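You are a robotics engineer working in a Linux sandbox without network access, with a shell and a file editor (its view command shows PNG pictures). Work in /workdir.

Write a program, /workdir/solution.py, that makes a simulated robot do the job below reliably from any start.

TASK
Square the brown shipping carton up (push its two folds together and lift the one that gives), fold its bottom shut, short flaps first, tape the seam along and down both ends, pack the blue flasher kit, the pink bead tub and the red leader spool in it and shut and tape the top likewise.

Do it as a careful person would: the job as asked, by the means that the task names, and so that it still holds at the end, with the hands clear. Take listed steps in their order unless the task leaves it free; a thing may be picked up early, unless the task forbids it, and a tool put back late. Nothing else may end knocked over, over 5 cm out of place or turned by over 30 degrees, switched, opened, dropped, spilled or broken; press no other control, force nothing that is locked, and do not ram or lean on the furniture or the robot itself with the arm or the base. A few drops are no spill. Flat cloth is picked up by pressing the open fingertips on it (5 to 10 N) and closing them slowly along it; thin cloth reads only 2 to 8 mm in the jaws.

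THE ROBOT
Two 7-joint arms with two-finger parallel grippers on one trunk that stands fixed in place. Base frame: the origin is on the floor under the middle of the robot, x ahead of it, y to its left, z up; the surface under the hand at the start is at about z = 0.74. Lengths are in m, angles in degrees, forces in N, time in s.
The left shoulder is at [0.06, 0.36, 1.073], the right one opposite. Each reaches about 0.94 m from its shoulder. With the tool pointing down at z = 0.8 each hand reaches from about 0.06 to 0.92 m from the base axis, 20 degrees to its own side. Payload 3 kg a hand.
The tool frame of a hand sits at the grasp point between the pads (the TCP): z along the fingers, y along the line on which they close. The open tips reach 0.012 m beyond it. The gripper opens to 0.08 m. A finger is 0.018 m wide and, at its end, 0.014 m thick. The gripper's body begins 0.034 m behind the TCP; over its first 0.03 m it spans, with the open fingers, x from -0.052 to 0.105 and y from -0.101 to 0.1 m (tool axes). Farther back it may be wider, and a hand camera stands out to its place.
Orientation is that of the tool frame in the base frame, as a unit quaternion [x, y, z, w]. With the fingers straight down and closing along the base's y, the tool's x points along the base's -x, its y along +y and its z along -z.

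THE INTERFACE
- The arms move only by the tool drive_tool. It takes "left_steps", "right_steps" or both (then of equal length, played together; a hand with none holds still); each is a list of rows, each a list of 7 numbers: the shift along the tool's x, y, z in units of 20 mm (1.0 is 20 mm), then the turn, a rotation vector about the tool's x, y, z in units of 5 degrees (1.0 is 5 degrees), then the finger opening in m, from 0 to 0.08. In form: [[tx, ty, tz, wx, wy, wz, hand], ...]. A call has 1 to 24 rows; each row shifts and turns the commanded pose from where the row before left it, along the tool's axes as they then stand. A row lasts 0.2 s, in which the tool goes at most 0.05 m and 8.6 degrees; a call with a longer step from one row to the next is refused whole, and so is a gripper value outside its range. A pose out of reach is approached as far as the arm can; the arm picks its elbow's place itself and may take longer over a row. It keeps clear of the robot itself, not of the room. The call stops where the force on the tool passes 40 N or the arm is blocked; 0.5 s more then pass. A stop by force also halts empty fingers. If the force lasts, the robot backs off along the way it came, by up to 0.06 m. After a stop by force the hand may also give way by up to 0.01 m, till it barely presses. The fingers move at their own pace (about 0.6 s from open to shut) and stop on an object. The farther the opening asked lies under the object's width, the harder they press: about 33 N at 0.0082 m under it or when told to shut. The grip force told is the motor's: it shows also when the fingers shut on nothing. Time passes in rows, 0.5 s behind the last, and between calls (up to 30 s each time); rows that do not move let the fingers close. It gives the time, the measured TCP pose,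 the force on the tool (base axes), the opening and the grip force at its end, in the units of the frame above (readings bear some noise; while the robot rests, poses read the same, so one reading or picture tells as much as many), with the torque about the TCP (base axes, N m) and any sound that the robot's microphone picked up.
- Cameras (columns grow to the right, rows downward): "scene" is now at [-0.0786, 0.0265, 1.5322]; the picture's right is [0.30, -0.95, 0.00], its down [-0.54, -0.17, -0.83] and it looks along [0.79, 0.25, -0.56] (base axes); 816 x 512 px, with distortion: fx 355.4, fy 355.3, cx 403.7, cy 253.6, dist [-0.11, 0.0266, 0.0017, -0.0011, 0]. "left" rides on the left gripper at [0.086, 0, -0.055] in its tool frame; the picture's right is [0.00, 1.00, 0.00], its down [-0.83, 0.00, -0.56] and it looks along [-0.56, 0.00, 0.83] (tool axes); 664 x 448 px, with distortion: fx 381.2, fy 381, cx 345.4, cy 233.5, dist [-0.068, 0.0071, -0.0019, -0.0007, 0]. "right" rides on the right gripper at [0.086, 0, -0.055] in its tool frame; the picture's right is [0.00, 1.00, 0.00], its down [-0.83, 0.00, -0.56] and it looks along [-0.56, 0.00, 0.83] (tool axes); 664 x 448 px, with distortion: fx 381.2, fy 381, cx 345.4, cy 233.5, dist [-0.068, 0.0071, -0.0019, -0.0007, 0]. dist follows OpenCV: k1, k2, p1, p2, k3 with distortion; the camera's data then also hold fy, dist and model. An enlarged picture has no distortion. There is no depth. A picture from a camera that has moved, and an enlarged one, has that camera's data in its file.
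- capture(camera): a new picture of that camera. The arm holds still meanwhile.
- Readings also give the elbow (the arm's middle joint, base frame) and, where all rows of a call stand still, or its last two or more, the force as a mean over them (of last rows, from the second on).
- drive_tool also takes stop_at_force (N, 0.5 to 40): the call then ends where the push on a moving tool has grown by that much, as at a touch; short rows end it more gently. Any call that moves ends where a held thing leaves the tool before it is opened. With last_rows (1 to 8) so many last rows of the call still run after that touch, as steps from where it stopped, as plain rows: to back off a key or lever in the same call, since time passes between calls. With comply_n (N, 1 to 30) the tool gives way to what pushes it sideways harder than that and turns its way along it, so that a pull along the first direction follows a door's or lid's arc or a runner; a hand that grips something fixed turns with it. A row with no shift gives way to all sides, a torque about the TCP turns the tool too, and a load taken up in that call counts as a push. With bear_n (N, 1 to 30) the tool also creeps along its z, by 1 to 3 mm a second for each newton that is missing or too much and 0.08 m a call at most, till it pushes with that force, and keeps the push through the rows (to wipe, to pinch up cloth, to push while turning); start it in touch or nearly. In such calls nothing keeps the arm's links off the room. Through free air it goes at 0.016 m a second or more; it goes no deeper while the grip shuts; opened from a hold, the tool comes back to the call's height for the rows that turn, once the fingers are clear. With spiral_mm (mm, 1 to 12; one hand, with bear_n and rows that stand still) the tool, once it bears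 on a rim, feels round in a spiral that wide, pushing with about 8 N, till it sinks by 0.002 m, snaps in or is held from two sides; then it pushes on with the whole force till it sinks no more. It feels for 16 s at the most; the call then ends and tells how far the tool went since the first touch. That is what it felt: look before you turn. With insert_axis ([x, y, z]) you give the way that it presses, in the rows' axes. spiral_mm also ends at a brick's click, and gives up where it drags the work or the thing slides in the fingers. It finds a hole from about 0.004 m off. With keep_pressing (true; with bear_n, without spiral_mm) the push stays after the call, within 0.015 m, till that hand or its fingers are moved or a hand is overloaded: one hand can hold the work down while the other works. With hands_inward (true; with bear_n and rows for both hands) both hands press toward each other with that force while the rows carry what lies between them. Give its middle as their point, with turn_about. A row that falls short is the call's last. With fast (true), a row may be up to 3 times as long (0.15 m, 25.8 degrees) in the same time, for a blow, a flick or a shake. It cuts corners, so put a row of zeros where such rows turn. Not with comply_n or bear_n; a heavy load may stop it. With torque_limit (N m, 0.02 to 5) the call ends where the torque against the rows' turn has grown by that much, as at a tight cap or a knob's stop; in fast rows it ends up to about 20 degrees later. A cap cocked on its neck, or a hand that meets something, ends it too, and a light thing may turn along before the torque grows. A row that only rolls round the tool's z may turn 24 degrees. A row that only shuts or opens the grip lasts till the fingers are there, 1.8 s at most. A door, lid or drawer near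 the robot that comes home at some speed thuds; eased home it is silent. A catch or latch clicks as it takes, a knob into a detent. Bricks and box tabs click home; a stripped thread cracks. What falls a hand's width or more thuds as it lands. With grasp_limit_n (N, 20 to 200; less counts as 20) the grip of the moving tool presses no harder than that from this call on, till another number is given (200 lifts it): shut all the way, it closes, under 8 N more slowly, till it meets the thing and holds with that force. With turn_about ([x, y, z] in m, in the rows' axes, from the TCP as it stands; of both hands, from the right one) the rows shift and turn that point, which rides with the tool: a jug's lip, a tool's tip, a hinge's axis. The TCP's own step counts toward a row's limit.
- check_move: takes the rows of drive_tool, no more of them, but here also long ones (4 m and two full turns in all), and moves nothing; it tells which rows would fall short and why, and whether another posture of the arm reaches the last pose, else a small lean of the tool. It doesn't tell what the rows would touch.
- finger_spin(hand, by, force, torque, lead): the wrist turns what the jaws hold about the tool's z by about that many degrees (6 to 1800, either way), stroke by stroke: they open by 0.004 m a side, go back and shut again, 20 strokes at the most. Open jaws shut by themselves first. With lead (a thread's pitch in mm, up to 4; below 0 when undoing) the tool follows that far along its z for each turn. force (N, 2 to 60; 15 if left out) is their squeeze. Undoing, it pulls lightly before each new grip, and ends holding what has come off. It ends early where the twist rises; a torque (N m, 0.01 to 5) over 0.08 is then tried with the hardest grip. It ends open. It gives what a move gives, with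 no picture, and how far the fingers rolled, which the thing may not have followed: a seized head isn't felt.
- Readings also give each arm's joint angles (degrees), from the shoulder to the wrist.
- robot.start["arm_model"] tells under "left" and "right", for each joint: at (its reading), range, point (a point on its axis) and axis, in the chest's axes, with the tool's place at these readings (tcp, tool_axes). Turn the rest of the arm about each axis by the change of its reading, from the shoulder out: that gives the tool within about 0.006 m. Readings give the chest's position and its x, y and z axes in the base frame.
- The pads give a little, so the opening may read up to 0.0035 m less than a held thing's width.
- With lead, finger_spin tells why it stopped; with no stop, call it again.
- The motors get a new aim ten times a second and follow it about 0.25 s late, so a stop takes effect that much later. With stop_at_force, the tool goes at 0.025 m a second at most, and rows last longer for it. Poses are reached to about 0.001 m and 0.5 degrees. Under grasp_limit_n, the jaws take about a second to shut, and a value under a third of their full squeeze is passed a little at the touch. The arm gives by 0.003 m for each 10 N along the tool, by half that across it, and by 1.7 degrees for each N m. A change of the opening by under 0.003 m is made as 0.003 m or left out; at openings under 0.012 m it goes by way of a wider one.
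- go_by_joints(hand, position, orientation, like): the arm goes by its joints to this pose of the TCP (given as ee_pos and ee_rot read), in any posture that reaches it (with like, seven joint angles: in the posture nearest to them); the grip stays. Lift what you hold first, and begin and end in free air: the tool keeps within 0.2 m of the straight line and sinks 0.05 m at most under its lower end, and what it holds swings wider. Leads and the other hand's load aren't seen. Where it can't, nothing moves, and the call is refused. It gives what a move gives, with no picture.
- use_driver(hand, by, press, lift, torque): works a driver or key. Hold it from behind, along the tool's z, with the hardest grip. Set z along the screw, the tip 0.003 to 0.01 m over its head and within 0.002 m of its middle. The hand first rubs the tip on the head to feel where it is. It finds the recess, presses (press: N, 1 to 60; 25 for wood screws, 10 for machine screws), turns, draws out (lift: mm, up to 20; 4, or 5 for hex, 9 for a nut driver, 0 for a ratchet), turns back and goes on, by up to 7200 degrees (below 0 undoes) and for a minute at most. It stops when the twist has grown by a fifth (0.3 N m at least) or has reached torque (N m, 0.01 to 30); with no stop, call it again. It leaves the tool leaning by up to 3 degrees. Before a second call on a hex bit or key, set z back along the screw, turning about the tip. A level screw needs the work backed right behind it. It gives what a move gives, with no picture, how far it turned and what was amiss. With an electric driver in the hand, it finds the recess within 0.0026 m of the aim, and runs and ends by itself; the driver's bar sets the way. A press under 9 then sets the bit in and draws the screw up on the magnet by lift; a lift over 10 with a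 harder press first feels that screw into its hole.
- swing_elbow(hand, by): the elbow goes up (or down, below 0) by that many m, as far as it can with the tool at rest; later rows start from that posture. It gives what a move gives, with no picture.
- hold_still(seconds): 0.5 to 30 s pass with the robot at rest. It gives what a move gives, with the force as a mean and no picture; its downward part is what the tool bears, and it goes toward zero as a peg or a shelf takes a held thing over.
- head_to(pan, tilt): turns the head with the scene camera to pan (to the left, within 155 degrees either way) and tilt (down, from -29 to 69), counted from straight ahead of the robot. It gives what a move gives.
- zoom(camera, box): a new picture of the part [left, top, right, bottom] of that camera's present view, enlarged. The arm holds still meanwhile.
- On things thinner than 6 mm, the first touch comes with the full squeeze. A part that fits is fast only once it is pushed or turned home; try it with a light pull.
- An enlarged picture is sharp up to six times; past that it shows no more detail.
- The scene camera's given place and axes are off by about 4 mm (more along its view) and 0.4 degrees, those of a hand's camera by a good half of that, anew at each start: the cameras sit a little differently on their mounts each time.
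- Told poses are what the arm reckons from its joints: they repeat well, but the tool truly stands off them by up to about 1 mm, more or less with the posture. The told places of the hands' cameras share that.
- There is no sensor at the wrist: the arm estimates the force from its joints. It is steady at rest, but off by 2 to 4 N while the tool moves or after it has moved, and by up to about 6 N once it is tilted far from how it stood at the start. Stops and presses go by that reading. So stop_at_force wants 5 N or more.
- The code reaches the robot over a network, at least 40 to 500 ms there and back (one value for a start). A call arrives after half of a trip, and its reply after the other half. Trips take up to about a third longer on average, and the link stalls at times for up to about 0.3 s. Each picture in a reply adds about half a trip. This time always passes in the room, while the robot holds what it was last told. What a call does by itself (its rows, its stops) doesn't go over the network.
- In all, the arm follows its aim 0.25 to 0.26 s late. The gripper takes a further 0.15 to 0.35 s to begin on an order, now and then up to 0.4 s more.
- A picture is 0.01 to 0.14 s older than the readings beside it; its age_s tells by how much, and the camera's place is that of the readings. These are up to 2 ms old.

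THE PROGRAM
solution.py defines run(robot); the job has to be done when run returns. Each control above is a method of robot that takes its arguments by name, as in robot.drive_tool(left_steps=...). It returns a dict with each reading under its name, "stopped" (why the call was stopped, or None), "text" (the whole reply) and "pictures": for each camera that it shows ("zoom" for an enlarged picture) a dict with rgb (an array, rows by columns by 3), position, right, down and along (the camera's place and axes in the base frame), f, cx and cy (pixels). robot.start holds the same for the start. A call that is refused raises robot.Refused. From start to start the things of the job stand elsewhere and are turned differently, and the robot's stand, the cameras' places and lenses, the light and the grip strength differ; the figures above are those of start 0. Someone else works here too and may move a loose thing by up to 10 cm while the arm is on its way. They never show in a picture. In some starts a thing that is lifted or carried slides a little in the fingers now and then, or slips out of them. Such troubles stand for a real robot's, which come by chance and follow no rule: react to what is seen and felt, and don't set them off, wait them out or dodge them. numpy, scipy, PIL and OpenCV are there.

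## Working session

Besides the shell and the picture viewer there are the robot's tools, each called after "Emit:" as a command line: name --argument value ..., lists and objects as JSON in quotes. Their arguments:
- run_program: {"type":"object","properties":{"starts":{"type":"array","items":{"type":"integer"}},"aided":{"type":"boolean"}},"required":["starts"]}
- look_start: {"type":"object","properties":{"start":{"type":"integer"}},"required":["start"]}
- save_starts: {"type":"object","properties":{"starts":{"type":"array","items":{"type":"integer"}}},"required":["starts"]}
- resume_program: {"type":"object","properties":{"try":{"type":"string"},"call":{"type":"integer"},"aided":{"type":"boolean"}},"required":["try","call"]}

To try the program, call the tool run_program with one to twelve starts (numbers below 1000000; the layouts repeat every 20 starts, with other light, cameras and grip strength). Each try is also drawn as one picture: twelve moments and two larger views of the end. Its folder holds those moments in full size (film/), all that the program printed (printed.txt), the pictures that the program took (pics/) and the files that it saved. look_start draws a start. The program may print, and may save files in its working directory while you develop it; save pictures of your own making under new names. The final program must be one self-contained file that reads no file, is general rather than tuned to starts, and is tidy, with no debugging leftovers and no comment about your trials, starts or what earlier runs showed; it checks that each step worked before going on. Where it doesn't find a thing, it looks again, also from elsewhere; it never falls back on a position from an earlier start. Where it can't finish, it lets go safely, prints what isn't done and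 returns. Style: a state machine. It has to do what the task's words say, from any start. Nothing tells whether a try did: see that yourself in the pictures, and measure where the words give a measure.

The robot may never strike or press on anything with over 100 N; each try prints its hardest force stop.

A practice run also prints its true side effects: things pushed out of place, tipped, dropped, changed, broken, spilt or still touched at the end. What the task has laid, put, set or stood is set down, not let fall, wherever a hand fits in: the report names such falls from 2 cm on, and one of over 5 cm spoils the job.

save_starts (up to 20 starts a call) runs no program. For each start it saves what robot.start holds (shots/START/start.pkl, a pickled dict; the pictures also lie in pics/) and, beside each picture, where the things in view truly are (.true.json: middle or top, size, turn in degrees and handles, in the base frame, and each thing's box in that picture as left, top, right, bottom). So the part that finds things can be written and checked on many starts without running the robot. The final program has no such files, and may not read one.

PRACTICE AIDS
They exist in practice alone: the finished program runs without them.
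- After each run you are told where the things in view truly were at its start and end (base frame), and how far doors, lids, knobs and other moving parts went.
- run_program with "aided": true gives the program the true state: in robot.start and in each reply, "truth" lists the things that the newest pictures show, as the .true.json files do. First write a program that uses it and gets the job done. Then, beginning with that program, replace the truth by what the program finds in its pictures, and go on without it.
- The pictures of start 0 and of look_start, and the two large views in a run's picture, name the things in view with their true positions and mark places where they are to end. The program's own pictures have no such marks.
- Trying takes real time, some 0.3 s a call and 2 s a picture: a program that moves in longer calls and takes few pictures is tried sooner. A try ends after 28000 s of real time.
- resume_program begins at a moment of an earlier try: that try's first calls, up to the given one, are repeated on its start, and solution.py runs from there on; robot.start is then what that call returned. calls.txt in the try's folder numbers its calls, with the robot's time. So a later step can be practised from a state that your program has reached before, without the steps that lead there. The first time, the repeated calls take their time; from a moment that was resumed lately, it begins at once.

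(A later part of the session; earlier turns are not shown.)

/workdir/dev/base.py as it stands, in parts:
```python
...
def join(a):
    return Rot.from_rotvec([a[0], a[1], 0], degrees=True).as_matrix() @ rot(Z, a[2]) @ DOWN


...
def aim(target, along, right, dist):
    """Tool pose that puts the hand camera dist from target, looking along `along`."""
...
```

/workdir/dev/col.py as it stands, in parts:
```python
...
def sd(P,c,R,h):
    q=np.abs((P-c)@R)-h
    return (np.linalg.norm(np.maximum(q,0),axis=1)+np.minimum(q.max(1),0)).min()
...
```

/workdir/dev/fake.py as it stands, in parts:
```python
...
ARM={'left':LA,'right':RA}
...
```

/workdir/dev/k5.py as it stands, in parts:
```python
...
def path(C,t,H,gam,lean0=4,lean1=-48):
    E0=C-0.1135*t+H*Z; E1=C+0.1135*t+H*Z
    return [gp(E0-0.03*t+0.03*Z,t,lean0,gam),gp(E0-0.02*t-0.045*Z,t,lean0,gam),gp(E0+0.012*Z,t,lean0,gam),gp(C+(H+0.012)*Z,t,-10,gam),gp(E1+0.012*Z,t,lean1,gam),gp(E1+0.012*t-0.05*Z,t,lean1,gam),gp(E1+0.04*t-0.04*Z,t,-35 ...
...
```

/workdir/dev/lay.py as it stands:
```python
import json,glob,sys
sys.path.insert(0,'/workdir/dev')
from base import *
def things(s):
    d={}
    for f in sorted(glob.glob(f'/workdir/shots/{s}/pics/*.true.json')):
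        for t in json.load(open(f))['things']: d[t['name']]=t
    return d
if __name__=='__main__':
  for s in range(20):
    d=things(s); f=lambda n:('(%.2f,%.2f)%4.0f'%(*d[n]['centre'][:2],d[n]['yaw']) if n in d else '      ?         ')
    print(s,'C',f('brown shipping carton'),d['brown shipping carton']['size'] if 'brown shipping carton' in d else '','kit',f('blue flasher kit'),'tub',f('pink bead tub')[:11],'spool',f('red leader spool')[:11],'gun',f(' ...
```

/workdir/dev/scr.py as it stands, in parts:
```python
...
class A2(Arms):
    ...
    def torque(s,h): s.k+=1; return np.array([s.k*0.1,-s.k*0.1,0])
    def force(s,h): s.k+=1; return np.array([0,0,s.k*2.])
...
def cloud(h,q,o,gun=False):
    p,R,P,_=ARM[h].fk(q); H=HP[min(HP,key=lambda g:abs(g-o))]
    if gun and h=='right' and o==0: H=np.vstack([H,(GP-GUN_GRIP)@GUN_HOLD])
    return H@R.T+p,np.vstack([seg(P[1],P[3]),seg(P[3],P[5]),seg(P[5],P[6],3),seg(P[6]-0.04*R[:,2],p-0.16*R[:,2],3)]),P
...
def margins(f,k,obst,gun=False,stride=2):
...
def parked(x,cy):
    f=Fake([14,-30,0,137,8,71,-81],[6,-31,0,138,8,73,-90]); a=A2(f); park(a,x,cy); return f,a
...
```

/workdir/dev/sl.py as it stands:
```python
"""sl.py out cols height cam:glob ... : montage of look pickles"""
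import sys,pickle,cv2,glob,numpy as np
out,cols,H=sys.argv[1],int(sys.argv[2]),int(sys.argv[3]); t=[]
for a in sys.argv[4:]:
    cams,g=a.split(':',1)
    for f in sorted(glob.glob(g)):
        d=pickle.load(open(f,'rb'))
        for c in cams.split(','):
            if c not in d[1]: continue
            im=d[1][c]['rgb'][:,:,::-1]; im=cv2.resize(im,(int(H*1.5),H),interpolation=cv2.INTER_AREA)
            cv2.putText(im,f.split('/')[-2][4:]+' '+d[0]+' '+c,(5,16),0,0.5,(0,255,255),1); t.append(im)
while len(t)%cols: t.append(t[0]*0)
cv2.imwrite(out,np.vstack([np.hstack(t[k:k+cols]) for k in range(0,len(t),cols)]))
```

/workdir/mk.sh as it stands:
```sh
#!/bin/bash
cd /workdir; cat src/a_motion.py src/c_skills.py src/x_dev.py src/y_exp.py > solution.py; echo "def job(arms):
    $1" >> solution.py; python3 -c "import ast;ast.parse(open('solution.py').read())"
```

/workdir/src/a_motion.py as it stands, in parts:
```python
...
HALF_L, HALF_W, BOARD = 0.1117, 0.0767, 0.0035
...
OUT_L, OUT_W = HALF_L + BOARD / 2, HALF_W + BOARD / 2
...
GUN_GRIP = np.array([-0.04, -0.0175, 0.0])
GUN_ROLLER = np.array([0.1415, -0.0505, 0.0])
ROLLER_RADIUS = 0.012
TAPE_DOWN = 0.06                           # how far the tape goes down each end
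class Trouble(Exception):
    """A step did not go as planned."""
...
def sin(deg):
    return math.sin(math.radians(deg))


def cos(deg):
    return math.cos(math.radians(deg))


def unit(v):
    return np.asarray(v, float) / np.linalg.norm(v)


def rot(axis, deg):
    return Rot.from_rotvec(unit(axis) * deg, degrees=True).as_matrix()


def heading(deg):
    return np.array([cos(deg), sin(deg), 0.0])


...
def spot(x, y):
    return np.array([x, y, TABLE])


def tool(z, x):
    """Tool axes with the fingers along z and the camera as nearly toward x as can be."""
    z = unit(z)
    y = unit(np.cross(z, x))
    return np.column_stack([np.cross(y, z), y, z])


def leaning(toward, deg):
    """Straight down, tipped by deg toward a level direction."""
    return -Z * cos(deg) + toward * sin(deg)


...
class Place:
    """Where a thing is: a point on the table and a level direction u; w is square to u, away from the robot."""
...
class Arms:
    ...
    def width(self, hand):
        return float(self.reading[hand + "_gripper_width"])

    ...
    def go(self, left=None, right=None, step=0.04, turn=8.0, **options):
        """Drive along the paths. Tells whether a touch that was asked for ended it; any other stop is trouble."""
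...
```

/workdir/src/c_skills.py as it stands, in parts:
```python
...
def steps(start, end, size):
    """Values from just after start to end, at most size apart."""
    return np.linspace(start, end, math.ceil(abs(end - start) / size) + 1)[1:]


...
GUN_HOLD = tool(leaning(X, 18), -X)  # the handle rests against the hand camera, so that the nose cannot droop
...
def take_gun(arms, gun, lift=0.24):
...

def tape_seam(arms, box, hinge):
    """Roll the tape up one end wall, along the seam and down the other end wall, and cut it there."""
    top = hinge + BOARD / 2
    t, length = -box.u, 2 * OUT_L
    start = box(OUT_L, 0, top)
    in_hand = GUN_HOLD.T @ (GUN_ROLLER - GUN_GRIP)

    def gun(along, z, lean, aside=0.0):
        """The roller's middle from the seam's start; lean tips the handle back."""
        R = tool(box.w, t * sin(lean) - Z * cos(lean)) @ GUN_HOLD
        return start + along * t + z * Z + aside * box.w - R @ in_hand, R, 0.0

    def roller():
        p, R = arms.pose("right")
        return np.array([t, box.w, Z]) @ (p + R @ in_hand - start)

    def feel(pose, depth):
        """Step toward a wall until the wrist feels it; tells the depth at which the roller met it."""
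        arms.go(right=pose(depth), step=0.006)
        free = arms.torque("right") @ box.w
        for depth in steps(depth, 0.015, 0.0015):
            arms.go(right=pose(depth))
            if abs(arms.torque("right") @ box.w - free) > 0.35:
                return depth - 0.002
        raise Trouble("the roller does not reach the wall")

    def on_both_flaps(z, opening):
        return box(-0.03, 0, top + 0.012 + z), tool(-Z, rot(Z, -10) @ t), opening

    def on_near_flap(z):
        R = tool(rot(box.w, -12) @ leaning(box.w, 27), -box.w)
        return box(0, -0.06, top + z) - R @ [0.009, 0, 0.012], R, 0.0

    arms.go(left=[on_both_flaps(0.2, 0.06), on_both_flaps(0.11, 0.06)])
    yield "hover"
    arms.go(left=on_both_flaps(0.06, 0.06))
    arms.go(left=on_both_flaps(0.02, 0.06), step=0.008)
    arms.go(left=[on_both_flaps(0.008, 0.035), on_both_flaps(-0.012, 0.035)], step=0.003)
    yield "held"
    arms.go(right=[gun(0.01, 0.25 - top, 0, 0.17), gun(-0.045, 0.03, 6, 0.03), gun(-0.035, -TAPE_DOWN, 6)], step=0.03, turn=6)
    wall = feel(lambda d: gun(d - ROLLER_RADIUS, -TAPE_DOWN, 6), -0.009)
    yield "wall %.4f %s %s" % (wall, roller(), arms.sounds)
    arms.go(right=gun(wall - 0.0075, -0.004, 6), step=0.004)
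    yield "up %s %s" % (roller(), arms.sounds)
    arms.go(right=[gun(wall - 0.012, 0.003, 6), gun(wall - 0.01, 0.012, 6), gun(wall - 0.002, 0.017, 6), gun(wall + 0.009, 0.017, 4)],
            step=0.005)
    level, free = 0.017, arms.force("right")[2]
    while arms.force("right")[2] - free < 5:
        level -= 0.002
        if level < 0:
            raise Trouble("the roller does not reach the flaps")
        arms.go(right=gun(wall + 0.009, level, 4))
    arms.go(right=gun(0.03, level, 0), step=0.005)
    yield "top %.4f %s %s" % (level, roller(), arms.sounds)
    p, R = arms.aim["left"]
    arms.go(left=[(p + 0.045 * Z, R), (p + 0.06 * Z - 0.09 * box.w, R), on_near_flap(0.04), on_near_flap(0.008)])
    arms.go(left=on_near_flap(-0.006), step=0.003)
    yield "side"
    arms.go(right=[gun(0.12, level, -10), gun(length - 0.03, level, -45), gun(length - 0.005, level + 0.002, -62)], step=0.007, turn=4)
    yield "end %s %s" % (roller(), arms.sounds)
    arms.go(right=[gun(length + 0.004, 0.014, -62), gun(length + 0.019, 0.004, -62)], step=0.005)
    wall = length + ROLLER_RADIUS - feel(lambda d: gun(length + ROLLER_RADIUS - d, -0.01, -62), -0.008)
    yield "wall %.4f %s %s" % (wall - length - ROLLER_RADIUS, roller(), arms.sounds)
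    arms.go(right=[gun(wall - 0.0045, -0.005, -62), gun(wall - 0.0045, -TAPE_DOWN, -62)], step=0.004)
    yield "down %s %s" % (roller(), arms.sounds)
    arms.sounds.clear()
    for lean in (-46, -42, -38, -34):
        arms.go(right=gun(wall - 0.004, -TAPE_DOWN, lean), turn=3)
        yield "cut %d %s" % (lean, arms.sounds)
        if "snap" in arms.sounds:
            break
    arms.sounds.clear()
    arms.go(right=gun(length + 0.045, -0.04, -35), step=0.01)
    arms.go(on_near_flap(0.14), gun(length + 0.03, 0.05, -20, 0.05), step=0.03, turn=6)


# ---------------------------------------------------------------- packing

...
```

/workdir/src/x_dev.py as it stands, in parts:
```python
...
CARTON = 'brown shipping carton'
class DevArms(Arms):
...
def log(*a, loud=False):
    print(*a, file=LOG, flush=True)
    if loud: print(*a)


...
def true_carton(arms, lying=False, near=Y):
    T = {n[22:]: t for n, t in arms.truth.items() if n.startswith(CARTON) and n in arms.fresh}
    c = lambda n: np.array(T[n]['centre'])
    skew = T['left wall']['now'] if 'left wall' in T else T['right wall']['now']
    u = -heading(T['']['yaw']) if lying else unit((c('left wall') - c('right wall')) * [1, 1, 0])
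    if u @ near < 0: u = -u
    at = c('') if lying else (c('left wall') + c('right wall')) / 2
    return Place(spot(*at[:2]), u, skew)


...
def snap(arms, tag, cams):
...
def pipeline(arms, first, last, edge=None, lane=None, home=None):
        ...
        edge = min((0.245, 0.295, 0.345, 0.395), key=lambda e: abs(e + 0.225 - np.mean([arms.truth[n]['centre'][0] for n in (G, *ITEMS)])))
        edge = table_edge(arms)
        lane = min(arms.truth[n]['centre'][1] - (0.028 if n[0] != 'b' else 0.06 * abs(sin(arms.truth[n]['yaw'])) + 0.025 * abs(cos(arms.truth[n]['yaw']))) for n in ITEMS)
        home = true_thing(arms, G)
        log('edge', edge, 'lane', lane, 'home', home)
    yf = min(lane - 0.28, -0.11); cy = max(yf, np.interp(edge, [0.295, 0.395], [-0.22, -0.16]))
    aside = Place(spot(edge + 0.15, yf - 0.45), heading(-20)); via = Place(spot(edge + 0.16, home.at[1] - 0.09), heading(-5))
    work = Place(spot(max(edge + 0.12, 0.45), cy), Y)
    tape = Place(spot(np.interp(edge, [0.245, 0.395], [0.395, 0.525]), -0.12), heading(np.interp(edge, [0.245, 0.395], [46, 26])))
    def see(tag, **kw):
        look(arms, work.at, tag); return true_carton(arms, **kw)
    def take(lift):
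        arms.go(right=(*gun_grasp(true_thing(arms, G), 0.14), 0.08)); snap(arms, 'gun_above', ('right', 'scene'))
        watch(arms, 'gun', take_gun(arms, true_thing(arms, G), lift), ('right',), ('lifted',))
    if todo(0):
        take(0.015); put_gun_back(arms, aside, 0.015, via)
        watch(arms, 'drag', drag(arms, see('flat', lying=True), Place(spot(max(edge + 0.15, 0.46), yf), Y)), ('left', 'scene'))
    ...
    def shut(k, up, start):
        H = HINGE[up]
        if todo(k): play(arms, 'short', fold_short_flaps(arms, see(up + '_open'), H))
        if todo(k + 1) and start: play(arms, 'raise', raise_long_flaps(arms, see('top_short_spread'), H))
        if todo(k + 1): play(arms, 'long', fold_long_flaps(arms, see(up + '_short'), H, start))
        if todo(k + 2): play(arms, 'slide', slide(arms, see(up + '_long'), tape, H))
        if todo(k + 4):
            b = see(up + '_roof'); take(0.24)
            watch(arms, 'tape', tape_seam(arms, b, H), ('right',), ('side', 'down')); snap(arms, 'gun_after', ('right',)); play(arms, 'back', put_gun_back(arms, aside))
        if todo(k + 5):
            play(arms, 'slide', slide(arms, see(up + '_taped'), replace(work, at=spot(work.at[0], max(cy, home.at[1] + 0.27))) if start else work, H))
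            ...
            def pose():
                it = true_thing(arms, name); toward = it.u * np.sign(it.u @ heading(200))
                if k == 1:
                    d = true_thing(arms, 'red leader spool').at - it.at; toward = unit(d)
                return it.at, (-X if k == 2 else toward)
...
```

```bash
cd /workdir; cat dev/col.py | head -40; cat > dev/k6.py <<'E'
import sys; sys.path.insert(0,'/workdir/dev')
from scr import *
np.set_printoptions(precision=0,suppress=True)
def segd(P,a,b):
    d=b-a; k=np.clip((P-a)@d/(d@d),0,1); return np.linalg.norm(P-a-k[:,None]*d,axis=1).min()
def selfd(t):
    q=t['right'][0]; p,R,P,ax=ARM['right'].fk(q); C=cloud('right',q,0,True)[0]
    return min(segd(C,P[1]-0.07*ax[1],P[1]+0.07*ax[1]),segd(C,P[1],P[3]),segd(C,P[1],P[1]-0.3*ax[0]*np.sign(ax[0]@(P[1]-[0,0,1.07]))))-0.06
def one(a_,verb=0):
    edge,H,x,y,az=a_; L1,L2=4,-62
    box=Place(spot(x,y),heading(az))
    f,a=parked(max(edge+0.12,0.45),-0.18); aside=Place(spot(edge+0.15,-0.63),heading(-20))
    top=H+BOARD/2; t,length=-box.u,2*OUT_L; start=box(OUT_L,0,top); ih=GUN_HOLD.T@(GUN_ROLLER-GUN_GRIP)
    def gun(along,z,lean,aside=0.0):
        R=tool(box.w,t*sin(lean)-Z*cos(lean))@GUN_HOLD
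        return start+along*t+z*Z+aside*box.w-R@ih,R,0.0
    def both(z,o): return box(-0.03,0,top+0.012+z),tool(-Z,rot(Z,-10)@t),o
    def near(z):
        R=tool(rot(box.w,-12)@leaning(box.w,27),-box.w); return box(0,-0.06,top+z)-R@[0.009,0,0.012],R,0.0
    lf=(spot(edge+0.41+0.067,-0.1)+0.1325*Z,rot(Y,26.8),np.array([0.003,0.4,0.149]))
    ob={'leaf':lambda P:col.sd(P,*lf)}
    try:
        list(take_gun(a,aside)); k=len(f.trace)
        a.go(left=[both(0.2,0.06),both(-0.01,0.035)])
        a.go(right=[gun(0.01,0.25-top,0,0.17),gun(-0.04,0.03,L1,0.03),gun(-0.035,-0.06,L1),gun(0,-0.06,L1),gun(0,0.012,L1),gun(0.03,0.012,0)],step=0.03,turn=6)
        p,R=a.aim['left']; a.go(left=[(p+0.045*Z,R),(p+0.06*Z-0.09*box.w,R),near(0.04),near(0)])
        a.go(right=[gun(0.12,0.012,-10),gun(length-0.03,0.012,-45),gun(length-0.005,0.004,L2)],step=0.03,turn=8)
        if verb: print('self at end of top',selfd(f.trace[-1]))
        a.go(right=[gun(length+0.012,0,L2),gun(length+0.012,-0.06,L2),gun(length+0.012,-0.06,-34),gun(length+0.04,-0.04,-35)],step=0.03,turn=8)
        m=margins(f,k,ob,True,1)
        corner=max(box(s*OUT_L,r*OUT_W)[0] for s in(-1,1) for r in(-1,1))-edge; cy=max(box(s*OUT_L,r*OUT_W)[1] for s in(-1,1) for r in(-1,1))
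        return a_,dict(R=m[0]['right'][0],Rj=m[0]['right'][1],L=m[0]['left'][0],Lj=m[0]['left'][1],ey=m[1]*100,arms=m[2]*1000,leaf=m[4]['leaf'][0]*1000,self=min(selfd(t) for t in f.trace[k:])*1000,cx=corner*100,cy=cy*100)
    except Trouble as e: return a_,None
def show(r): print(r[0],' '.join('%s=%.0f'%kv for kv in r[1].items()) if r[1] else None,flush=True)
if __name__=='__main__':
    show(one((.245,.1775,.4,-.1235,43),1))
    cases=[(e,.1775,round(e+dx,3),y,az) for e,dxs in ((.245,(.2,.24)),(.395,(.13,.17))) for dx in dxs for y in (-0.08,-0.14) for az in (20,35,50,65)]
    with Pool(2) as P:
        for r in P.imap(one,cases): show(r)
E
python3 dev/k6.py
```

```text
from base import *
def _box(lo,hi,s=0.004):
    ax=[np.linspace(a,b,max(2,int((b-a)/s)+1)) for a,b in zip(lo,hi)]
    P=np.stack(np.meshgrid(*ax,indexing='ij'),-1).reshape(-1,3)
    return P[(np.isclose(P,lo)|np.isclose(P,hi)).any(1)]
def hand(gap=0):
    g=gap/2
    f=np.vstack([_box([-0.009,g,-0.006],[0.009,g+0.014,0.012],0.003),_box([-0.0105,g+0.003,-0.034],[0.0105,g+0.026,-0.018]),_box([-0.01,g,-0.018],[0.01,g+0.019,-0.006])])
    cam=_box([-0.016,-0.021,-0.009],[0.016,0.021,0.009])@np.array([[0.826,0,0.563],[0,1,0],[-0.563,0,0.826]])+[0.093,0,-0.068]
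    a=np.linspace(0,6.28,40)
    l7=np.array([[0.046*math.cos(t),0.046*math.sin(t),z] for t in a for z in np.linspace(-0.11,-0.26,20)])
    return dict(finger=np.vstack([f,f*[1,-1,1]]),body=np.vstack([_box([-0.02,-0.102,-0.06],[0.02,0.102,-0.034]),_box([-0.032,-0.102,-0.11],[0.032,0.102,-0.06],0.006)]),
        black=_box([-0.053,-0.02,-0.082],[-0.03,0.02,-0.046]),cam=np.vstack([cam,_box([0.03,-0.015,-0.11],[0.09,0.015,-0.085])]),l7=l7)
def sd(P,c,R,h):
    q=np.abs((P-c)@R)-h
    return (np.linalg.norm(np.maximum(q,0),axis=1)+np.minimum(q.max(1),0)).min()
def plates(H,ang):
    """Carton frame: x=w (away), y=u (left); H = height of the upper crease; ang=(left,right,near,far) inward flap angles."""
    out={}
    for name,n,half,ln,dz,a in (('L',Y,0.1117,0.075,-0.003,ang[0]),('R',-Y,0.1117,0.075,-0.003,ang[1]),('N',-X,0.0767,0.11,0.001,ang[2]),('F',X,0.0767,0.11,0.001,ang[3])):
        t=np.cross(Z,n)
        out['w'+name]=(n*half+Z*(H+dz)/2,np.column_stack([n,t,Z]),np.array([0.0018,ln,(H+dz)/2]))
        e=Z*cos(a)-n*sin(a)
        out['f'+name]=(n*half+Z*(H+dz)+e*0.0375,np.column_stack([np.cross(t,e),t,e]),np.array([0.0018,ln-0.003,0.0375]))
    out['table']=(-Z*0.05,np.eye(3),np.array([1,1,0.05]))
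    return out
def check(p,R,gap,pl,lim=0.012):
    s=[]
    for k,P in hand(gap).items():
        W=P@R.T+p
        for n,b in pl.items():
            d=sd(W,*b)
            if d<lim: s.append('%s-%s %.0f'%(k,n,d*1000))
    return ', '.join(s)
from scipy.spatial import cKDTree
def hh(A,B,lim=0.03):
    s=[]
    for k,P in hand(A[2]).items():
        T=cKDTree(P@A[1].T+A[0])
        for n,Q in hand(B[2]).items():
self at end of top -0.00728906853998381
(0.245, 0.1775, 0.4, -0.1235, 43) R=6 Rj=4 L=21 Lj=7 ey=38 arms=7 leaf=90 self=-12 cx=29 cy=1
(0.245, 0.1775, 0.445, -0.08, 20) None
(0.245, 0.1775, 0.445, -0.08, 35) R=0 Rj=4 L=31 Lj=4 ey=38 arms=7 leaf=47 self=-25 cx=34 cy=5
(0.245, 0.1775, 0.445, -0.08, 50) None
(0.245, 0.1775, 0.445, -0.08, 65) None
(0.245, 0.1775, 0.445, -0.14, 20) None
(0.245, 0.1775, 0.445, -0.14, 35) R=5 Rj=4 L=33 Lj=7 ey=37 arms=7 leaf=47 self=-17 cx=34 cy=-1
(0.245, 0.1775, 0.445, -0.14, 50) R=12 Rj=4 L=18 Lj=7 ey=37 arms=7 leaf=67 self=73 cx=33 cy=-0
(0.245, 0.1775, 0.445, -0.14, 65) None
(0.245, 0.1775, 0.485, -0.08, 20) None
(0.245, 0.1775, 0.485, -0.08, 35) R=6 Rj=4 L=36 Lj=4 ey=37 arms=7 leaf=24 self=13 cx=38 cy=5
(0.245, 0.1775, 0.485, -0.08, 50) None
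(0.245, 0.1775, 0.485, -0.08, 65) None
(0.245, 0.1775, 0.485, -0.14, 20) None
(0.245, 0.1775, 0.485, -0.14, 35) R=11 Rj=4 L=37 Lj=7 ey=37 arms=7 leaf=24 self=14 cx=38 cy=-1
(0.245, 0.1775, 0.485, -0.14, 50) None
(0.245, 0.1775, 0.485, -0.14, 65) None
(0.395, 0.1775, 0.525, -0.08, 20) None
(0.395, 0.1775, 0.525, -0.08, 35) None
(0.395, 0.1775, 0.525, -0.08, 50) None
(0.395, 0.1775, 0.525, -0.08, 65) None
(0.395, 0.1775, 0.525, -0.14, 20) R=0 Rj=4 L=53 Lj=4 ey=34 arms=7 leaf=99 self=-1 cx=26 cy=-3
(0.395, 0.1775, 0.525, -0.14, 35) None
(0.395, 0.1775, 0.525, -0.14, 50) None
(0.395, 0.1775, 0.525, -0.14, 65) None
(0.395, 0.1775, 0.565, -0.08, 20) R=1 Rj=4 L=53 Lj=4 ey=34 arms=7 leaf=63 self=93 cx=30 cy=3
(0.395, 0.1775, 0.565, -0.08, 35) None
(0.395, 0.1775, 0.565, -0.08, 50) None
(0.395, 0.1775, 0.565, -0.08, 65) None
(0.395, 0.1775, 0.565, -0.14, 20) R=4 Rj=4 L=56 Lj=4 ey=34 arms=7 leaf=63 self=75 cx=30 cy=-3
(0.395, 0.1775, 0.565, -0.14, 35) None
(0.395, 0.1775, 0.565, -0.14, 50) None
(0.395, 0.1775, 0.565, -0.14, 65) None
```

```bash
cd /workdir; cat > dev/k7.py <<'E'
from k6 import *
if __name__=='__main__':
    cases=[(e,.1775,round(e+dx,3),y,az) for e,dxs in ((.245,(.16,.19,.22)),(.395,(.12,.145,.17))) for dx in dxs for y in (-0.14,-0.19,-0.24) for az in (15,25,35,45,55,65)]
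    with Pool(2) as P:
        for r in P.imap(one,cases):
            if r[1] and r[1]['R']>5 and r[1]['self']>10: show(r)
E
cd dev; time python3 k7.py
```

```text
(0.245, 0.1775, 0.405, -0.14, 45) R=11 Rj=4 L=19 Lj=7 ey=37 arms=7 leaf=86 self=14 cx=30 cy=-0
(0.245, 0.1775, 0.405, -0.14, 55) R=12 Rj=4 L=9 Lj=7 ey=38 arms=7 leaf=86 self=71 cx=29 cy=-0
(0.245, 0.1775, 0.405, -0.19, 45) R=12 Rj=4 L=17 Lj=7 ey=37 arms=7 leaf=86 self=46 cx=30 cy=-5
(0.245, 0.1775, 0.405, -0.19, 55) R=12 Rj=4 L=6 Lj=7 ey=37 arms=7 leaf=86 self=93 cx=29 cy=-5
(0.245, 0.1775, 0.405, -0.19, 65) R=12 Rj=4 L=0 Lj=7 ey=37 arms=3 leaf=90 self=137 cx=28 cy=-5
(0.245, 0.1775, 0.405, -0.24, 35) R=12 Rj=4 L=25 Lj=7 ey=37 arms=7 leaf=82 self=16 cx=30 cy=-11
(0.245, 0.1775, 0.405, -0.24, 45) R=12 Rj=4 L=15 Lj=7 ey=37 arms=7 leaf=86 self=78 cx=30 cy=-10
(0.245, 0.1775, 0.405, -0.24, 55) R=12 Rj=4 L=3 Lj=7 ey=37 arms=7 leaf=86 self=113 cx=29 cy=-10
(0.245, 0.1775, 0.405, -0.24, 65) R=12 Rj=4 L=0 Lj=7 ey=37 arms=-1 leaf=90 self=148 cx=28 cy=-10
(0.245, 0.1775, 0.435, -0.14, 45) R=12 Rj=4 L=22 Lj=7 ey=37 arms=7 leaf=70 self=36 cx=33 cy=-0
(0.245, 0.1775, 0.435, -0.19, 45) R=12 Rj=4 L=20 Lj=7 ey=37 arms=7 leaf=70 self=68 cx=33 cy=-5
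(0.245, 0.1775, 0.435, -0.24, 35) R=12 Rj=4 L=28 Lj=7 ey=37 arms=7 leaf=56 self=38 cx=33 cy=-11
(0.245, 0.1775, 0.435, -0.24, 45) R=12 Rj=4 L=18 Lj=7 ey=37 arms=7 leaf=70 self=97 cx=33 cy=-10
(0.245, 0.1775, 0.465, -0.14, 45) R=12 Rj=4 L=25 Lj=7 ey=37 arms=7 leaf=46 self=58 cx=36 cy=-0
(0.245, 0.1775, 0.465, -0.19, 35) R=12 Rj=4 L=33 Lj=7 ey=37 arms=7 leaf=31 self=27 cx=36 cy=-6
(0.245, 0.1775, 0.465, -0.19, 45) R=12 Rj=4 L=23 Lj=7 ey=37 arms=7 leaf=46 self=90 cx=36 cy=-5
(0.245, 0.1775, 0.465, -0.24, 35) R=12 Rj=4 L=31 Lj=7 ey=37 arms=7 leaf=31 self=60 cx=36 cy=-11
(0.395, 0.1775, 0.515, -0.19, 25) R=7 Rj=4 L=49 Lj=7 ey=34 arms=7 leaf=109 self=34 cx=26 cy=-7
(0.395, 0.1775, 0.515, -0.24, 25) R=13 Rj=4 L=39 Lj=4 ey=34 arms=7 leaf=109 self=49 cx=26 cy=-12
(0.395, 0.1775, 0.54, -0.14, 25) R=6 Rj=4 L=54 Lj=7 ey=34 arms=7 leaf=87 self=57 cx=28 cy=-2
(0.395, 0.1775, 0.54, -0.19, 25) R=10 Rj=4 L=51 Lj=7 ey=34 arms=7 leaf=87 self=57 cx=28 cy=-7
real	0m12.268s
user	0m21.831s
sys	0m0.162s
```

```bash
cd /workdir/dev; cat > k7.py <<'E'
from k6 import *
if __name__=='__main__':
  with Pool(2) as P:
    for e in (.245,.295,.345,.395):
        x=np.interp(e,[.245,.395],[.435,.525]); az=np.interp(e,[.245,.395],[44,24])
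        for y in (-0.19,-0.21):
            rs=P.map(one,[(e,H,x+dx,y+dy,az+da) for H in (.1775,.1048) for dx,dy,da in ((0,0,0),(.015,0,0),(-.015,0,0),(0,.015,0),(0,-.015,0),(0,0,4),(0,0,-4))])
            ok=[r[1] for r in rs if r[1]]
            print(e,round(x,3),y,round(az),'fail',[(r[0][1],round(r[0][2]-x,3),round(r[0][3]-y,3),round(r[0][4]-az)) for r in rs if not r[1]],{k:round(min(o[k] for o in ok)) for k in ('R','L','arms','leaf','self')})
E
time python3 k7.py
```

```text
0.245 0.435 -0.19 44 fail [] {'R': 12, 'L': 15, 'arms': 7, 'leaf': 7, 'self': 36}
0.245 0.435 -0.21 44 fail [] {'R': 12, 'L': 14, 'arms': 7, 'leaf': 7, 'self': 49}
0.295 0.465 -0.19 37 fail [] {'R': 11, 'L': 26, 'arms': 7, 'leaf': 23, 'self': 16}
0.295 0.465 -0.21 37 fail [] {'R': 13, 'L': 25, 'arms': 7, 'leaf': 23, 'self': 28}
0.345 0.495 -0.19 31 fail [] {'R': 6, 'L': 36, 'arms': 7, 'leaf': 40, 'self': 20}
0.345 0.495 -0.21 31 fail [] {'R': 8, 'L': 36, 'arms': 7, 'leaf': 40, 'self': 27}
0.395 0.525 -0.19 24 fail [] {'R': 1, 'L': 42, 'arms': 7, 'leaf': 53, 'self': 25}
0.395 0.525 -0.21 24 fail [] {'R': 4, 'L': 43, 'arms': 7, 'leaf': 53, 'self': 28}
real	0m24.566s
user	0m39.610s
sys	0m0.106s
```

```bash
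cd /workdir; python3 - <<'E'
p='src/c_skills.py'; s=open(p).read()
a=s.index("def tape_seam"); b=s.index("# ---------------------------------------------------------------- packing")
s=s[:a]+'''def tape_seam(arms, box, hinge):
    """Roll the tape up one end wall, along the seam and down the other end wall, and cut it there.

    A surface is felt by how far the roller stays behind its aim; the tape is heard as it comes off the roll.
    """
    top = hinge + BOARD / 2
    t, length, radius = -box.u, 2 * OUT_L, ROLLER_RADIUS
    start = box(OUT_L, 0, top)
    in_hand = GUN_HOLD.T @ (GUN_ROLLER - GUN_GRIP)

    def gun(along, z, lean, aside=0.0):
        """The roller's middle from the seam's start; lean tips the handle back."""
        R = tool(box.w, t * sin(lean) - Z * cos(lean)) @ GUN_HOLD
        return start + along * t + z * Z + aside * box.w - R @ in_hand, R, 0.0

    def roller():
        p, R = arms.pose("right")
        return np.array([t, Z]) @ (p + R @ in_hand - start)

    def roll(*path, step=0.005):
        """Tells how many lengths of tape were heard on the way."""
        arms.sounds.clear()
        arms.go(right=[gun(*p) for p in path], step=step, turn=4)
        dbg(arms, path[-1], roller(), t, box)
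        return arms.sounds.count("rip")

    def feel(path, met, what):
        for point in path:
            roll(point)
            if met(roller() - point[:2]):
                return roller()
        raise Trouble("the roller does not find " + what)

    def on_both_flaps(z, opening):
        return box(-0.03, 0, top + 0.012 + z), tool(-Z, rot(Z, -10) @ t), opening

    def on_near_flap(z):
        R = tool(rot(box.w, -12) @ leaning(box.w, 27), -box.w)
        return box(0, -0.06, top + z) - R @ [0.009, 0, 0.012], R, 0.0

    arms.go(left=[on_both_flaps(0.2, 0.06), on_both_flaps(0.11, 0.06)])
    yield "hover"
    arms.go(left=on_both_flaps(0.06, 0.06))
    arms.go(left=on_both_flaps(0.02, 0.06), step=0.008)
    arms.go(left=[on_both_flaps(0.008, 0.035), on_both_flaps(-0.012, 0.035)], step=0.003)
    yield "held"
    arms.go(right=[gun(0.01, 0.25 - top, 0, 0.17), gun(-0.04, 0.03, 4, 0.03), gun(-0.035, -TAPE_DOWN, 4)], step=0.03, turn=6)
    wall = feel([(a, -TAPE_DOWN, 4) for a in steps(-0.018, 0.006, 0.0025)], lambda lag: lag[0] < -0.0035, "the end wall")[0]
    start = start + (wall + radius - 0.0007) * t
    for along in (0, 0.003, 0.006):
        roll((along, -TAPE_DOWN, 4))
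        if roll((along, 0.004, 4), step=0.004) >= 2:
            break
        roll((-0.025, 0.004, 4), (-0.025, -TAPE_DOWN, 4), step=0.015)
    else:
        raise Trouble("the tape does not stick to the end wall")
    yield "up"
    level = feel([(0, z, 4) for z in steps(0.009, 0.03, 0.003)], lambda lag: lag[0] > -0.003, "the edge")[1]
    level = feel([(0.009, z, 4) for z in steps(level, -0.005, 0.002)], lambda lag: lag[1] > 0.003, "the flaps")[1]
    in_hand = in_hand + (level - radius - 0.0003) * GUN_HOLD[0]
    roll((0.03, 0.008, 0))
    yield "top"
    p, R = arms.aim["left"]
    arms.go(left=[(p + 0.045 * Z, R), (p + 0.06 * Z - 0.09 * box.w, R), on_near_flap(0.04), on_near_flap(0.008)])
    arms.go(left=on_near_flap(-0.006), step=0.003)
    yield "side"
    roll((0.12, 0.008, -10), (length - 0.03, 0.005, -45), (length - 0.005, 0.002, -62), step=0.007)
    yield "end"
    for point in FAR(length):
        roll(point, step=0.004)
    yield "down"
    for lean in (-50, -46, -42, -38, -34):
        roll((point[0], -TAPE_DOWN, lean))
        if "snap" in arms.sounds:
            break
    roll((length + 0.045, -0.04, -35), step=0.01)
    arms.go(on_near_flap(0.14), gun(length + 0.03, 0.05, -20, 0.05), step=0.03, turn=6)


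'''+s[b:]
open(p,'w').write(s)
p='src/x_dev.py'; s=open(p).read()
s=s.replace("[0.395, 0.525]), -0.12), heading(np.interp(edge, [0.245, 0.395], [46, 26]))","[0.42, 0.525]), -0.21), heading(np.interp(edge, [0.245, 0.395], [45, 25]))")
s=s.replace("('side', 'down')); snap(arms, 'gun_after', ('right',));","());")
s=s.replace("""    u = -heading(T['']['yaw']) if lying else unit((c('left wall') - c('right wall')) * [1, 1, 0])
    if u @ near < 0: u = -u
    at = c('') if lying else (c('left wall') + c('right wall')) / 2
""","""    both = 'left wall' in T and 'right wall' in T
    u = -heading(T['']['yaw']) if lying or not both else unit((c('left wall') - c('right wall')) * [1, 1, 0])
    if u @ near < 0: u = -u
    at = c('') if lying else (c('left wall') + c('right wall')) / 2 if both else c('left wall') - HALF_L * u if 'left wall' in T else c('right wall') + HALF_L * u
""")
open(p,'w').write(s)
open('src/y_exp.py','w').write('''

def dbg(arms, a, r, t, box):
    g = arms.truth[G]; c = np.array(g['centre']); hnd = np.array(g['handles'][0])
    p, R = arms.pose('right'); A = R @ GUN_HOLD.T
    d = A.T @ (c - hnd)
    log('  ', arms.n, '(%.1f %.1f %.0f)' % (a[0] * 1000, a[1] * 1000, a[2]), (r * 1000).round(1), 'F', (np.array([t, box.w, Z]) @ arms.force('right')).round(0), 'T%.2f' % (arms.torque('right') @ box.w), 'w%.1f' % (arms.width('right') * 1000),
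        '%s piv%.0f' % ((1000 * (A.T @ (c - p) + GUN_GRIP)).round(0), math.degrees(math.atan2(-d[2], d[0]))), ''.join(s[0] for s in arms.sounds), arms.truth[CARTON]['centre'][:2])


FAR = lambda L: [(L + 0.002, 0.002, -62), (L + 0.007, -0.003, -62), (L + 0.007, -0.015, -62), (L + 0.007, -0.035, -62), (L + 0.007, -0.06, -62)]
''')
E
./mk.sh 'pipeline(arms,4,7,edge=0.245,lane=0.192,home=Place(spot(0.491,-0.3),heading(18)))'; grep -n "bottom_long" runs/061_start*/log.txt | cut -c1-60
```

```text
runs/061_start1/log.txt:51:[125] look bottom_long C[0.393, -
runs/061_start17/log.txt:51:[124] look bottom_long C[0.383, 
runs/061_start18/log.txt:51:[125] look bottom_long C[0.449, 
runs/061_start4/log.txt:51:[124] look bottom_long C[0.401, -
```

Emit:
resume_program --try "061_start17" --call 118 --aided true

```text
start 17: the program ran to its end; ended at 370 s after 83 calls; force stops 0; side effects: none; picture: runs/064_start17/film.png
truly, at the start (base frame, m): brown shipping carton middle [0.396, 0.057, 0.742], turned -85.0 degrees; blue flasher kit middle [0.603, 0.257, 0.755], turned 66.0 degrees; brown shipping carton inside top [0.351, 0.053, 0.818], turned -85.0 degrees; pink bead tub middle [0.501, 0.282, 0.757], turned -123.0 degrees; red leader spool middle [0.378, 0.29, 0.756], turned -84.0 degrees; brown shipping carton back top flap middle [0.498, -0.084, 0.751], turned to 0.0 degrees (shut 90.0, open 0.0); brown shipping carton front top flap middle [0.484, 0.065, 0.742], turned to 0.0 degrees (shut 90.0, open 0.0); brown shipping carton back wall middle [0.41, -0.093, 0.751], turned to 178.0 degrees (shut 90.0, open 0.0); brown shipping carton left top flap middle [0.477, 0.1, 0.748], turned to 0.0 degrees (shut 90.0, open 0.0); brown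 shipping carton left wall middle [0.393, 0.092, 0.748], turned to 2.0 degrees (shut 90.0, open 0.0); brown shipping carton back bottom flap middle [0.321, -0.101, 0.751], turned to 0.0 degrees (shut 90.0, open 0.0); carton leaflet middle [0.833, -0.017, 0.873], turned -74.0 degrees; red tape gun middle [0.491, -0.3, 0.769], turned 18.0 degrees; brown shipping carton front bottom flap middle [0.307, 0.048, 0.742], turned to 0.0 degrees (shut 90.0, open 0.0); brown shipping carton left bottom flap middle [0.308, 0.084, 0.748], turned to 0.0 degrees (shut 90.0, open 0.0)
truly, at the end (base frame, m): brown shipping carton middle [0.373, -0.11, 0.866], turned -89.0 degrees; blue flasher kit middle [0.603, 0.257, 0.755], turned 66.0 degrees; brown shipping carton inside top [0.45, -0.109, 0.911], turned -89.0 degrees; pink bead tub middle [0.501, 0.282, 0.757], turned -123.0 degrees; red leader spool middle [0.378, 0.29, 0.756], turned -84.0 degrees; brown shipping carton left bottom flap middle [0.449, -0.036, 0.913], turned to 90.0 degrees (shut 90.0, open 0.0); brown shipping carton right bottom flap middle [0.451, -0.183, 0.913], turned to 90.0 degrees (shut 90.0, open 0.0); brown shipping carton left wall middle [0.449, 0.002, 0.866], turned to 89.2 degrees (shut 90.0, open 0.0); brown shipping carton right wall middle [0.451, -0.222, 0.866], turned to 89.2 degrees (shut 90.0, open 0.0); brown shipping carton front bottom flap middle [0.412, -0.109, 0.917], turned to 90.3 degrees (shut 90.0, open 0.0); brown shipping carton back bottom flap middle [0.489, -0.11, 0.917], turned to 90.3 degrees (shut 90.0, open 0.0); brown shipping carton left top flap middle [0.449, 0.002, 0.782], turned to 0.3 degrees (shut 90.0, open 0.0); brown shipping carton right top flap middle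 [0.451, -0.222, 0.782], turned to -0.0 degrees (shut 90.0, open 0.0); brown shipping carton back wall middle [0.527, -0.11, 0.866], turned to 90.8 degrees (shut 90.0, open 0.0); red tape gun middle [0.401, -0.564, 0.769], turned -20.0 degrees
truly, parts that move: brown shipping carton back top flap turns from 90 (shut) to 0 (open) degrees: 0 at the start, 0 to 2.3 on the way, 1.2 at the end; brown shipping carton front top flap turns from 90 (shut) to 0 (open) degrees: 0 at the start, 0 to 1.9 on the way, 1.1 at the end; brown shipping carton back wall turns from 90 (shut) to 0 (open) degrees: 178 at the start, 45 to 178 on the way, 90.8 at the end; brown shipping carton left top flap turns from 90 (shut) to 0 (open) degrees: 0 at the start, 0 to 0.4 on the way, 0.3 at the end; brown shipping carton left wall turns from 90 (shut) to 0 (open) degrees: 2 at the start, 2 to 135 on the way, 89.2 at the end; brown shipping carton back bottom flap turns from 90 (shut) to 0 (open) degrees: 0 at the start, -0.2 to 90.3 on the way, 90.3 at the end; brown shipping carton front bottom flap turns from 90 (shut) to 0 (open) degrees: 0 at the start, 0 to 90.3 on the way, 90.3 at the end; brown shipping carton left bottom flap turns from 90 (shut) to 0 (open) degrees: 0 at the start, 0 to 108.9 on the way, 90 at the end
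```

```bash
cd /workdir; cat runs/064*/log.txt | sed -n '/-- tape/,/-- back/p' | sed 's/C\[.*//' | cut -c1-150;  python3 dev/sl.py /tmp/a.png 3 300 "left,scene,right:runs/064_start17/look_*_end.pkl"
```

```text
-- tape from call 28 t 257.3
[29] hover: L[-2. -1.  0.] R[ 1. -1. -3.] E0.20,-0.26 
[32] held: L[ 0.  1. 18.] R[ 1. -1. -3.] E0.18,-0.26 
   35 (-15.6 -60.0 4) [-15.7 -60.6] F [ 1.  5. -5.] T-0.12 w22.0 [ 2. -0. -1.] piv1  [0.376, -0.155]
   36 (-13.2 -60.0 4) [-12.9 -60.2] F [ 1.  5. -5.] T-0.15 w22.0 [ 1.  0. -0.] piv0  [0.376, -0.155]
   37 (-10.8 -60.0 4) [-12.9 -60.7] F [-0.  5. -4.] T0.09 w22.0 [ 1. -0.  0.] piv-0  [0.376, -0.155]
   38 (-8.4 -60.0 4) [-13.  -60.6] F [-2.  5. -5.] T0.30 w22.0 [ 2. -0.  0.] piv0  [0.376, -0.155]
   39 (0.0 -60.0 4) [ -6.  -61.6] F [-3.  2. -4.] T0.63 w22.4 [ 2.  1. -0.] piv1  [0.376, -0.155]
   40 (0.0 4.0 4) [-2.3  4.8] F [-2.  3. -2.] T0.25 w22.4 [ 1.  1. -1.] piv0 rr [0.376, -0.155]
[40] up: L[-0.  1. 19.] R[ 3. -1. -2.] E0.18,-0.38 
   41 (0.0 12.0 4) [ 0.6 12.2] F [ 2.  3. -4.] T-0.24 w22.0 [2. 0. 0.] piv0  [0.376, -0.155]
   42 (9.0 10.3 4) [ 9.9 13.8] F [0. 4. 4.] T-0.41 w22.0 [ 2. -1. -0.] piv1 r [0.376, -0.155]
   43 (30.0 8.0 0) [30.1 12.1] F [1. 3. 8.] T-0.25 w22.0 [ 2. -0.  0.] piv-0 r [0.376, -0.155]
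[43] top: L[-0.  1. 19.] R[ 1. -3.  8.] E0.18,-0.38 
[45] side: L[-3. -0. 12.] R[ 2. -2.  8.] E0.25,-0.38 
   48 (221.9 2.0 -62) [220.8   3.8] F [3. 3. 2.] T0.59 w22.8 [ 0.  2. -1.] piv1 rrrrrr [0.377, -0.156]
[48] end: L[-1. -1. 12.] R[-0. -4.  2.] E0.25,-0.36 
   49 (228.9 2.0 -62) [227.6   4. ] F [2. 3. 2.] T0.43 w22.8 [-0.  2. -0.] piv0  [0.377, -0.156]
   50 (233.9 -3.0 -62) [232.    0.4] F [2. 4. 2.] T0.86 w23.2 [-0.  2. -1.] piv1  [0.377, -0.156]
   51 (233.9 -15.0 -62) [232.2 -11.4] F [4. 3. 4.] T0.93 w24.8 [-2.  6. -0.] piv-1  [0.377, -0.156]
   52 (233.9 -35.0 -62) [231.6 -30.3] F [4. 0. 5.] T1.13 w27.6 [-5. 10. -0.] piv-1  [0.377, -0.156]
   53 (233.9 -60.0 -62) [230.6 -54.2] F [4. 4. 7.] T1.33 w31.2 [-8. 15.  1.] piv-4 r [0.377, -0.156]
[53] down: L[-1. -1. 12.] R[-0. -5.  7.] E0.25,-0.40 
   54 (233.9 -60.0 -50) [228.6 -53.9] F [1. 3. 7.] T1.61 w32.8 [-9. 17.  0.] piv-4  [0.377, -0.156]
   55 (233.9 -60.0 -46) [228.2 -53.7] F [3. 3. 8.] T1.35 w33.2 [-9. 16.  0.] piv-4  [0.377, -0.156]
   56 (233.9 -60.0 -42) [227.7 -53.7] F [2. 4. 9.] T1.77 w34.4 [-10.  18.   1.] piv-5  [0.377, -0.156]
   57 (233.9 -60.0 -38) [226.5 -53.6] F [ 4.  4. 11.] T1.70 w35.2 [-10.  18.   2.] piv-6  [0.377, -0.156]
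   58 (233.9 -60.0 -34) [225.4 -53.2] F [ 3.  1. 10.] T1.91 w36.0 [-11.  20.   1.] piv-6  [0.377, -0.156]
   59 (271.9 -40.0 -35) [272.6 -40. ] F [2. 4. 1.] T0.48 w33.6 [-9. 18.  2.] piv-8  [0.377, -0.156]
-- back from call 64 t 336.2
```

```bash
cd /workdir; python3 - <<'E'
p='src/c_skills.py'; s=open(p).read()
a=s.index("    roll((0.12, 0.008, -10)"); b=s.index("    roll((length + 0.045")
s=s[:a]+'''    roll((0.12, 0.008, -10), (length - 0.03, 0.0065, -45), (length - 0.005, 0.006, -62), step=0.007)
    yield "end"
    roll((length + 0.005, 0.006, -62), (length + 0.016, 0.003, -62), (length + 0.016, -0.008, -62))
    wall = feel([(length + a, -0.008, -62) for a in steps(0.014, -0.002, 0.002)], lambda lag: lag[0] > 0.002, "the end wall")[0]
    for z in (-0.008, -0.02, -0.04, -0.06):
        roll((wall - 0.004, z, -62), step=0.004)
    yield "down"
    for lean in (-50, -46, -42, -38, -34):
        roll((wall - 0.004, -TAPE_DOWN, lean))
        if "snap" in arms.sounds:
            break
'''+s[b:]
open(p,'w').write(s)
E
./mk.sh 'pipeline(arms,6,7,edge=0.245,lane=0.192,home=Place(spot(0.491,-0.3),heading(18)))'; grep -n "look" runs/064_start17/log.txt | cut -c1-60
```

```text
1:[6] look bottom_long C[0.383, -0.092, 0.866] y-95 t90 bbf=
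6:[19] look bottom_roof C[0.376, -0.155, 0.866] y-138 t90 bb
7:[22] look gun_above C[0.376, -0.155, 0.866] y-138 t90 bbf=
11:[28] look gun_lifted C[0.376, -0.155, 0.866] y-138 t90 bb
42:[70] look bottom_taped C[0.376, -0.155, 0.866] y-139 t90 
47:[83] look end C[0.373, -0.11, 0.866] y-89 t90 bbf=90 fbf=
```

Emit:
resume_program --try "064_start17" --call 131 --aided true

```text
start 17: the program ran to its end; ended at 373 s after 71 calls; force stops 0; side effects: none; picture: runs/065_start17/film.png
truly, at the start (base frame, m): brown shipping carton middle [0.396, 0.057, 0.742], turned -85.0 degrees; blue flasher kit middle [0.603, 0.257, 0.755], turned 66.0 degrees; brown shipping carton inside top [0.351, 0.053, 0.818], turned -85.0 degrees; pink bead tub middle [0.501, 0.282, 0.757], turned -123.0 degrees; red leader spool middle [0.378, 0.29, 0.756], turned -84.0 degrees; brown shipping carton back top flap middle [0.498, -0.084, 0.751], turned to 0.0 degrees (shut 90.0, open 0.0); brown shipping carton front top flap middle [0.484, 0.065, 0.742], turned to 0.0 degrees (shut 90.0, open 0.0); brown shipping carton back wall middle [0.41, -0.093, 0.751], turned to 178.0 degrees (shut 90.0, open 0.0); brown shipping carton left top flap middle [0.477, 0.1, 0.748], turned to 0.0 degrees (shut 90.0, open 0.0); brown shipping carton left wall middle [0.393, 0.092, 0.748], turned to 2.0 degrees (shut 90.0, open 0.0); brown shipping carton back bottom flap middle [0.321, -0.101, 0.751], turned to 0.0 degrees (shut 90.0, open 0.0); carton leaflet middle [0.833, -0.017, 0.873], turned -74.0 degrees; red tape gun middle [0.491, -0.3, 0.769], turned 18.0 degrees; brown shipping carton front bottom flap middle [0.307, 0.048, 0.742], turned to 0.0 degrees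 (shut 90.0, open 0.0); brown shipping carton left bottom flap middle [0.308, 0.084, 0.748], turned to 0.0 degrees (shut 90.0, open 0.0)
truly, at the end (base frame, m): brown shipping carton middle [0.374, -0.11, 0.866], turned -90.0 degrees; blue flasher kit middle [0.603, 0.257, 0.755], turned 66.0 degrees; brown shipping carton inside top [0.451, -0.11, 0.911], turned -90.0 degrees; pink bead tub middle [0.501, 0.282, 0.757], turned -123.0 degrees; red leader spool middle [0.378, 0.29, 0.756], turned -84.0 degrees; brown shipping carton right bottom flap middle [0.451, -0.184, 0.913], turned to 90.0 degrees (shut 90.0, open 0.0); brown shipping carton left bottom flap middle [0.45, -0.037, 0.913], turned to 90.0 degrees (shut 90.0, open 0.0); brown shipping carton right wall middle [0.451, -0.222, 0.866], turned to 89.4 degrees (shut 90.0, open 0.0); brown shipping carton left wall middle [0.45, 0.002, 0.866], turned to 89.4 degrees (shut 90.0, open 0.0); brown shipping carton front bottom flap middle [0.412, -0.11, 0.917], turned to 90.3 degrees (shut 90.0, open 0.0); brown shipping carton back bottom flap middle [0.489, -0.111, 0.917], turned to 90.3 degrees (shut 90.0, open 0.0); brown shipping carton right top flap middle [0.451, -0.222, 0.782], turned to -0.0 degrees (shut 90.0, open 0.0); brown shipping carton left top flap middle [0.45, 0.001, 0.782], turned to 0.3 degrees (shut 90.0, open 0.0); brown shipping carton back wall middle [0.528, -0.111, 0.866], turned to 90.6 degrees (shut 90.0, open 0.0); red tape gun middle [0.396, -0.561, 0.769], turned -20.0 degrees
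truly, parts that move: brown shipping carton back top flap turns from 90 (shut) to 0 (open) degrees: 0 at the start, 0 to 1.8 on the way, 1.5 at the end; brown shipping carton front top flap turns from 90 (shut) to 0 (open) degrees: 0 at the start, 0 to 1.5 on the way, 1.4 at the end; brown shipping carton back wall turns from 90 (shut) to 0 (open) degrees: 178 at the start, 90.6 to 178 on the way, 90.6 at the end; brown shipping carton left top flap turns from 90 (shut) to 0 (open) degrees: 0 at the start, 0 to 0.3 on the way, 0.3 at the end; brown shipping carton left wall turns from 90 (shut) to 0 (open) degrees: 2 at the start, 2 to 89.4 on the way, 89.4 at the end; brown shipping carton back bottom flap turns from 90 (shut) to 0 (open) degrees: 0 at the start, 0 to 90.3 on the way, 90.3 at the end; brown shipping carton front bottom flap turns from 90 (shut) to 0 (open) degrees: 0 at the start, 0 to 90.3 on the way, 90.3 at the end; brown shipping carton left bottom flap turns from 90 (shut) to 0 (open) degrees: 0 at the start, 0 to 90 on the way, 90 at the end
```

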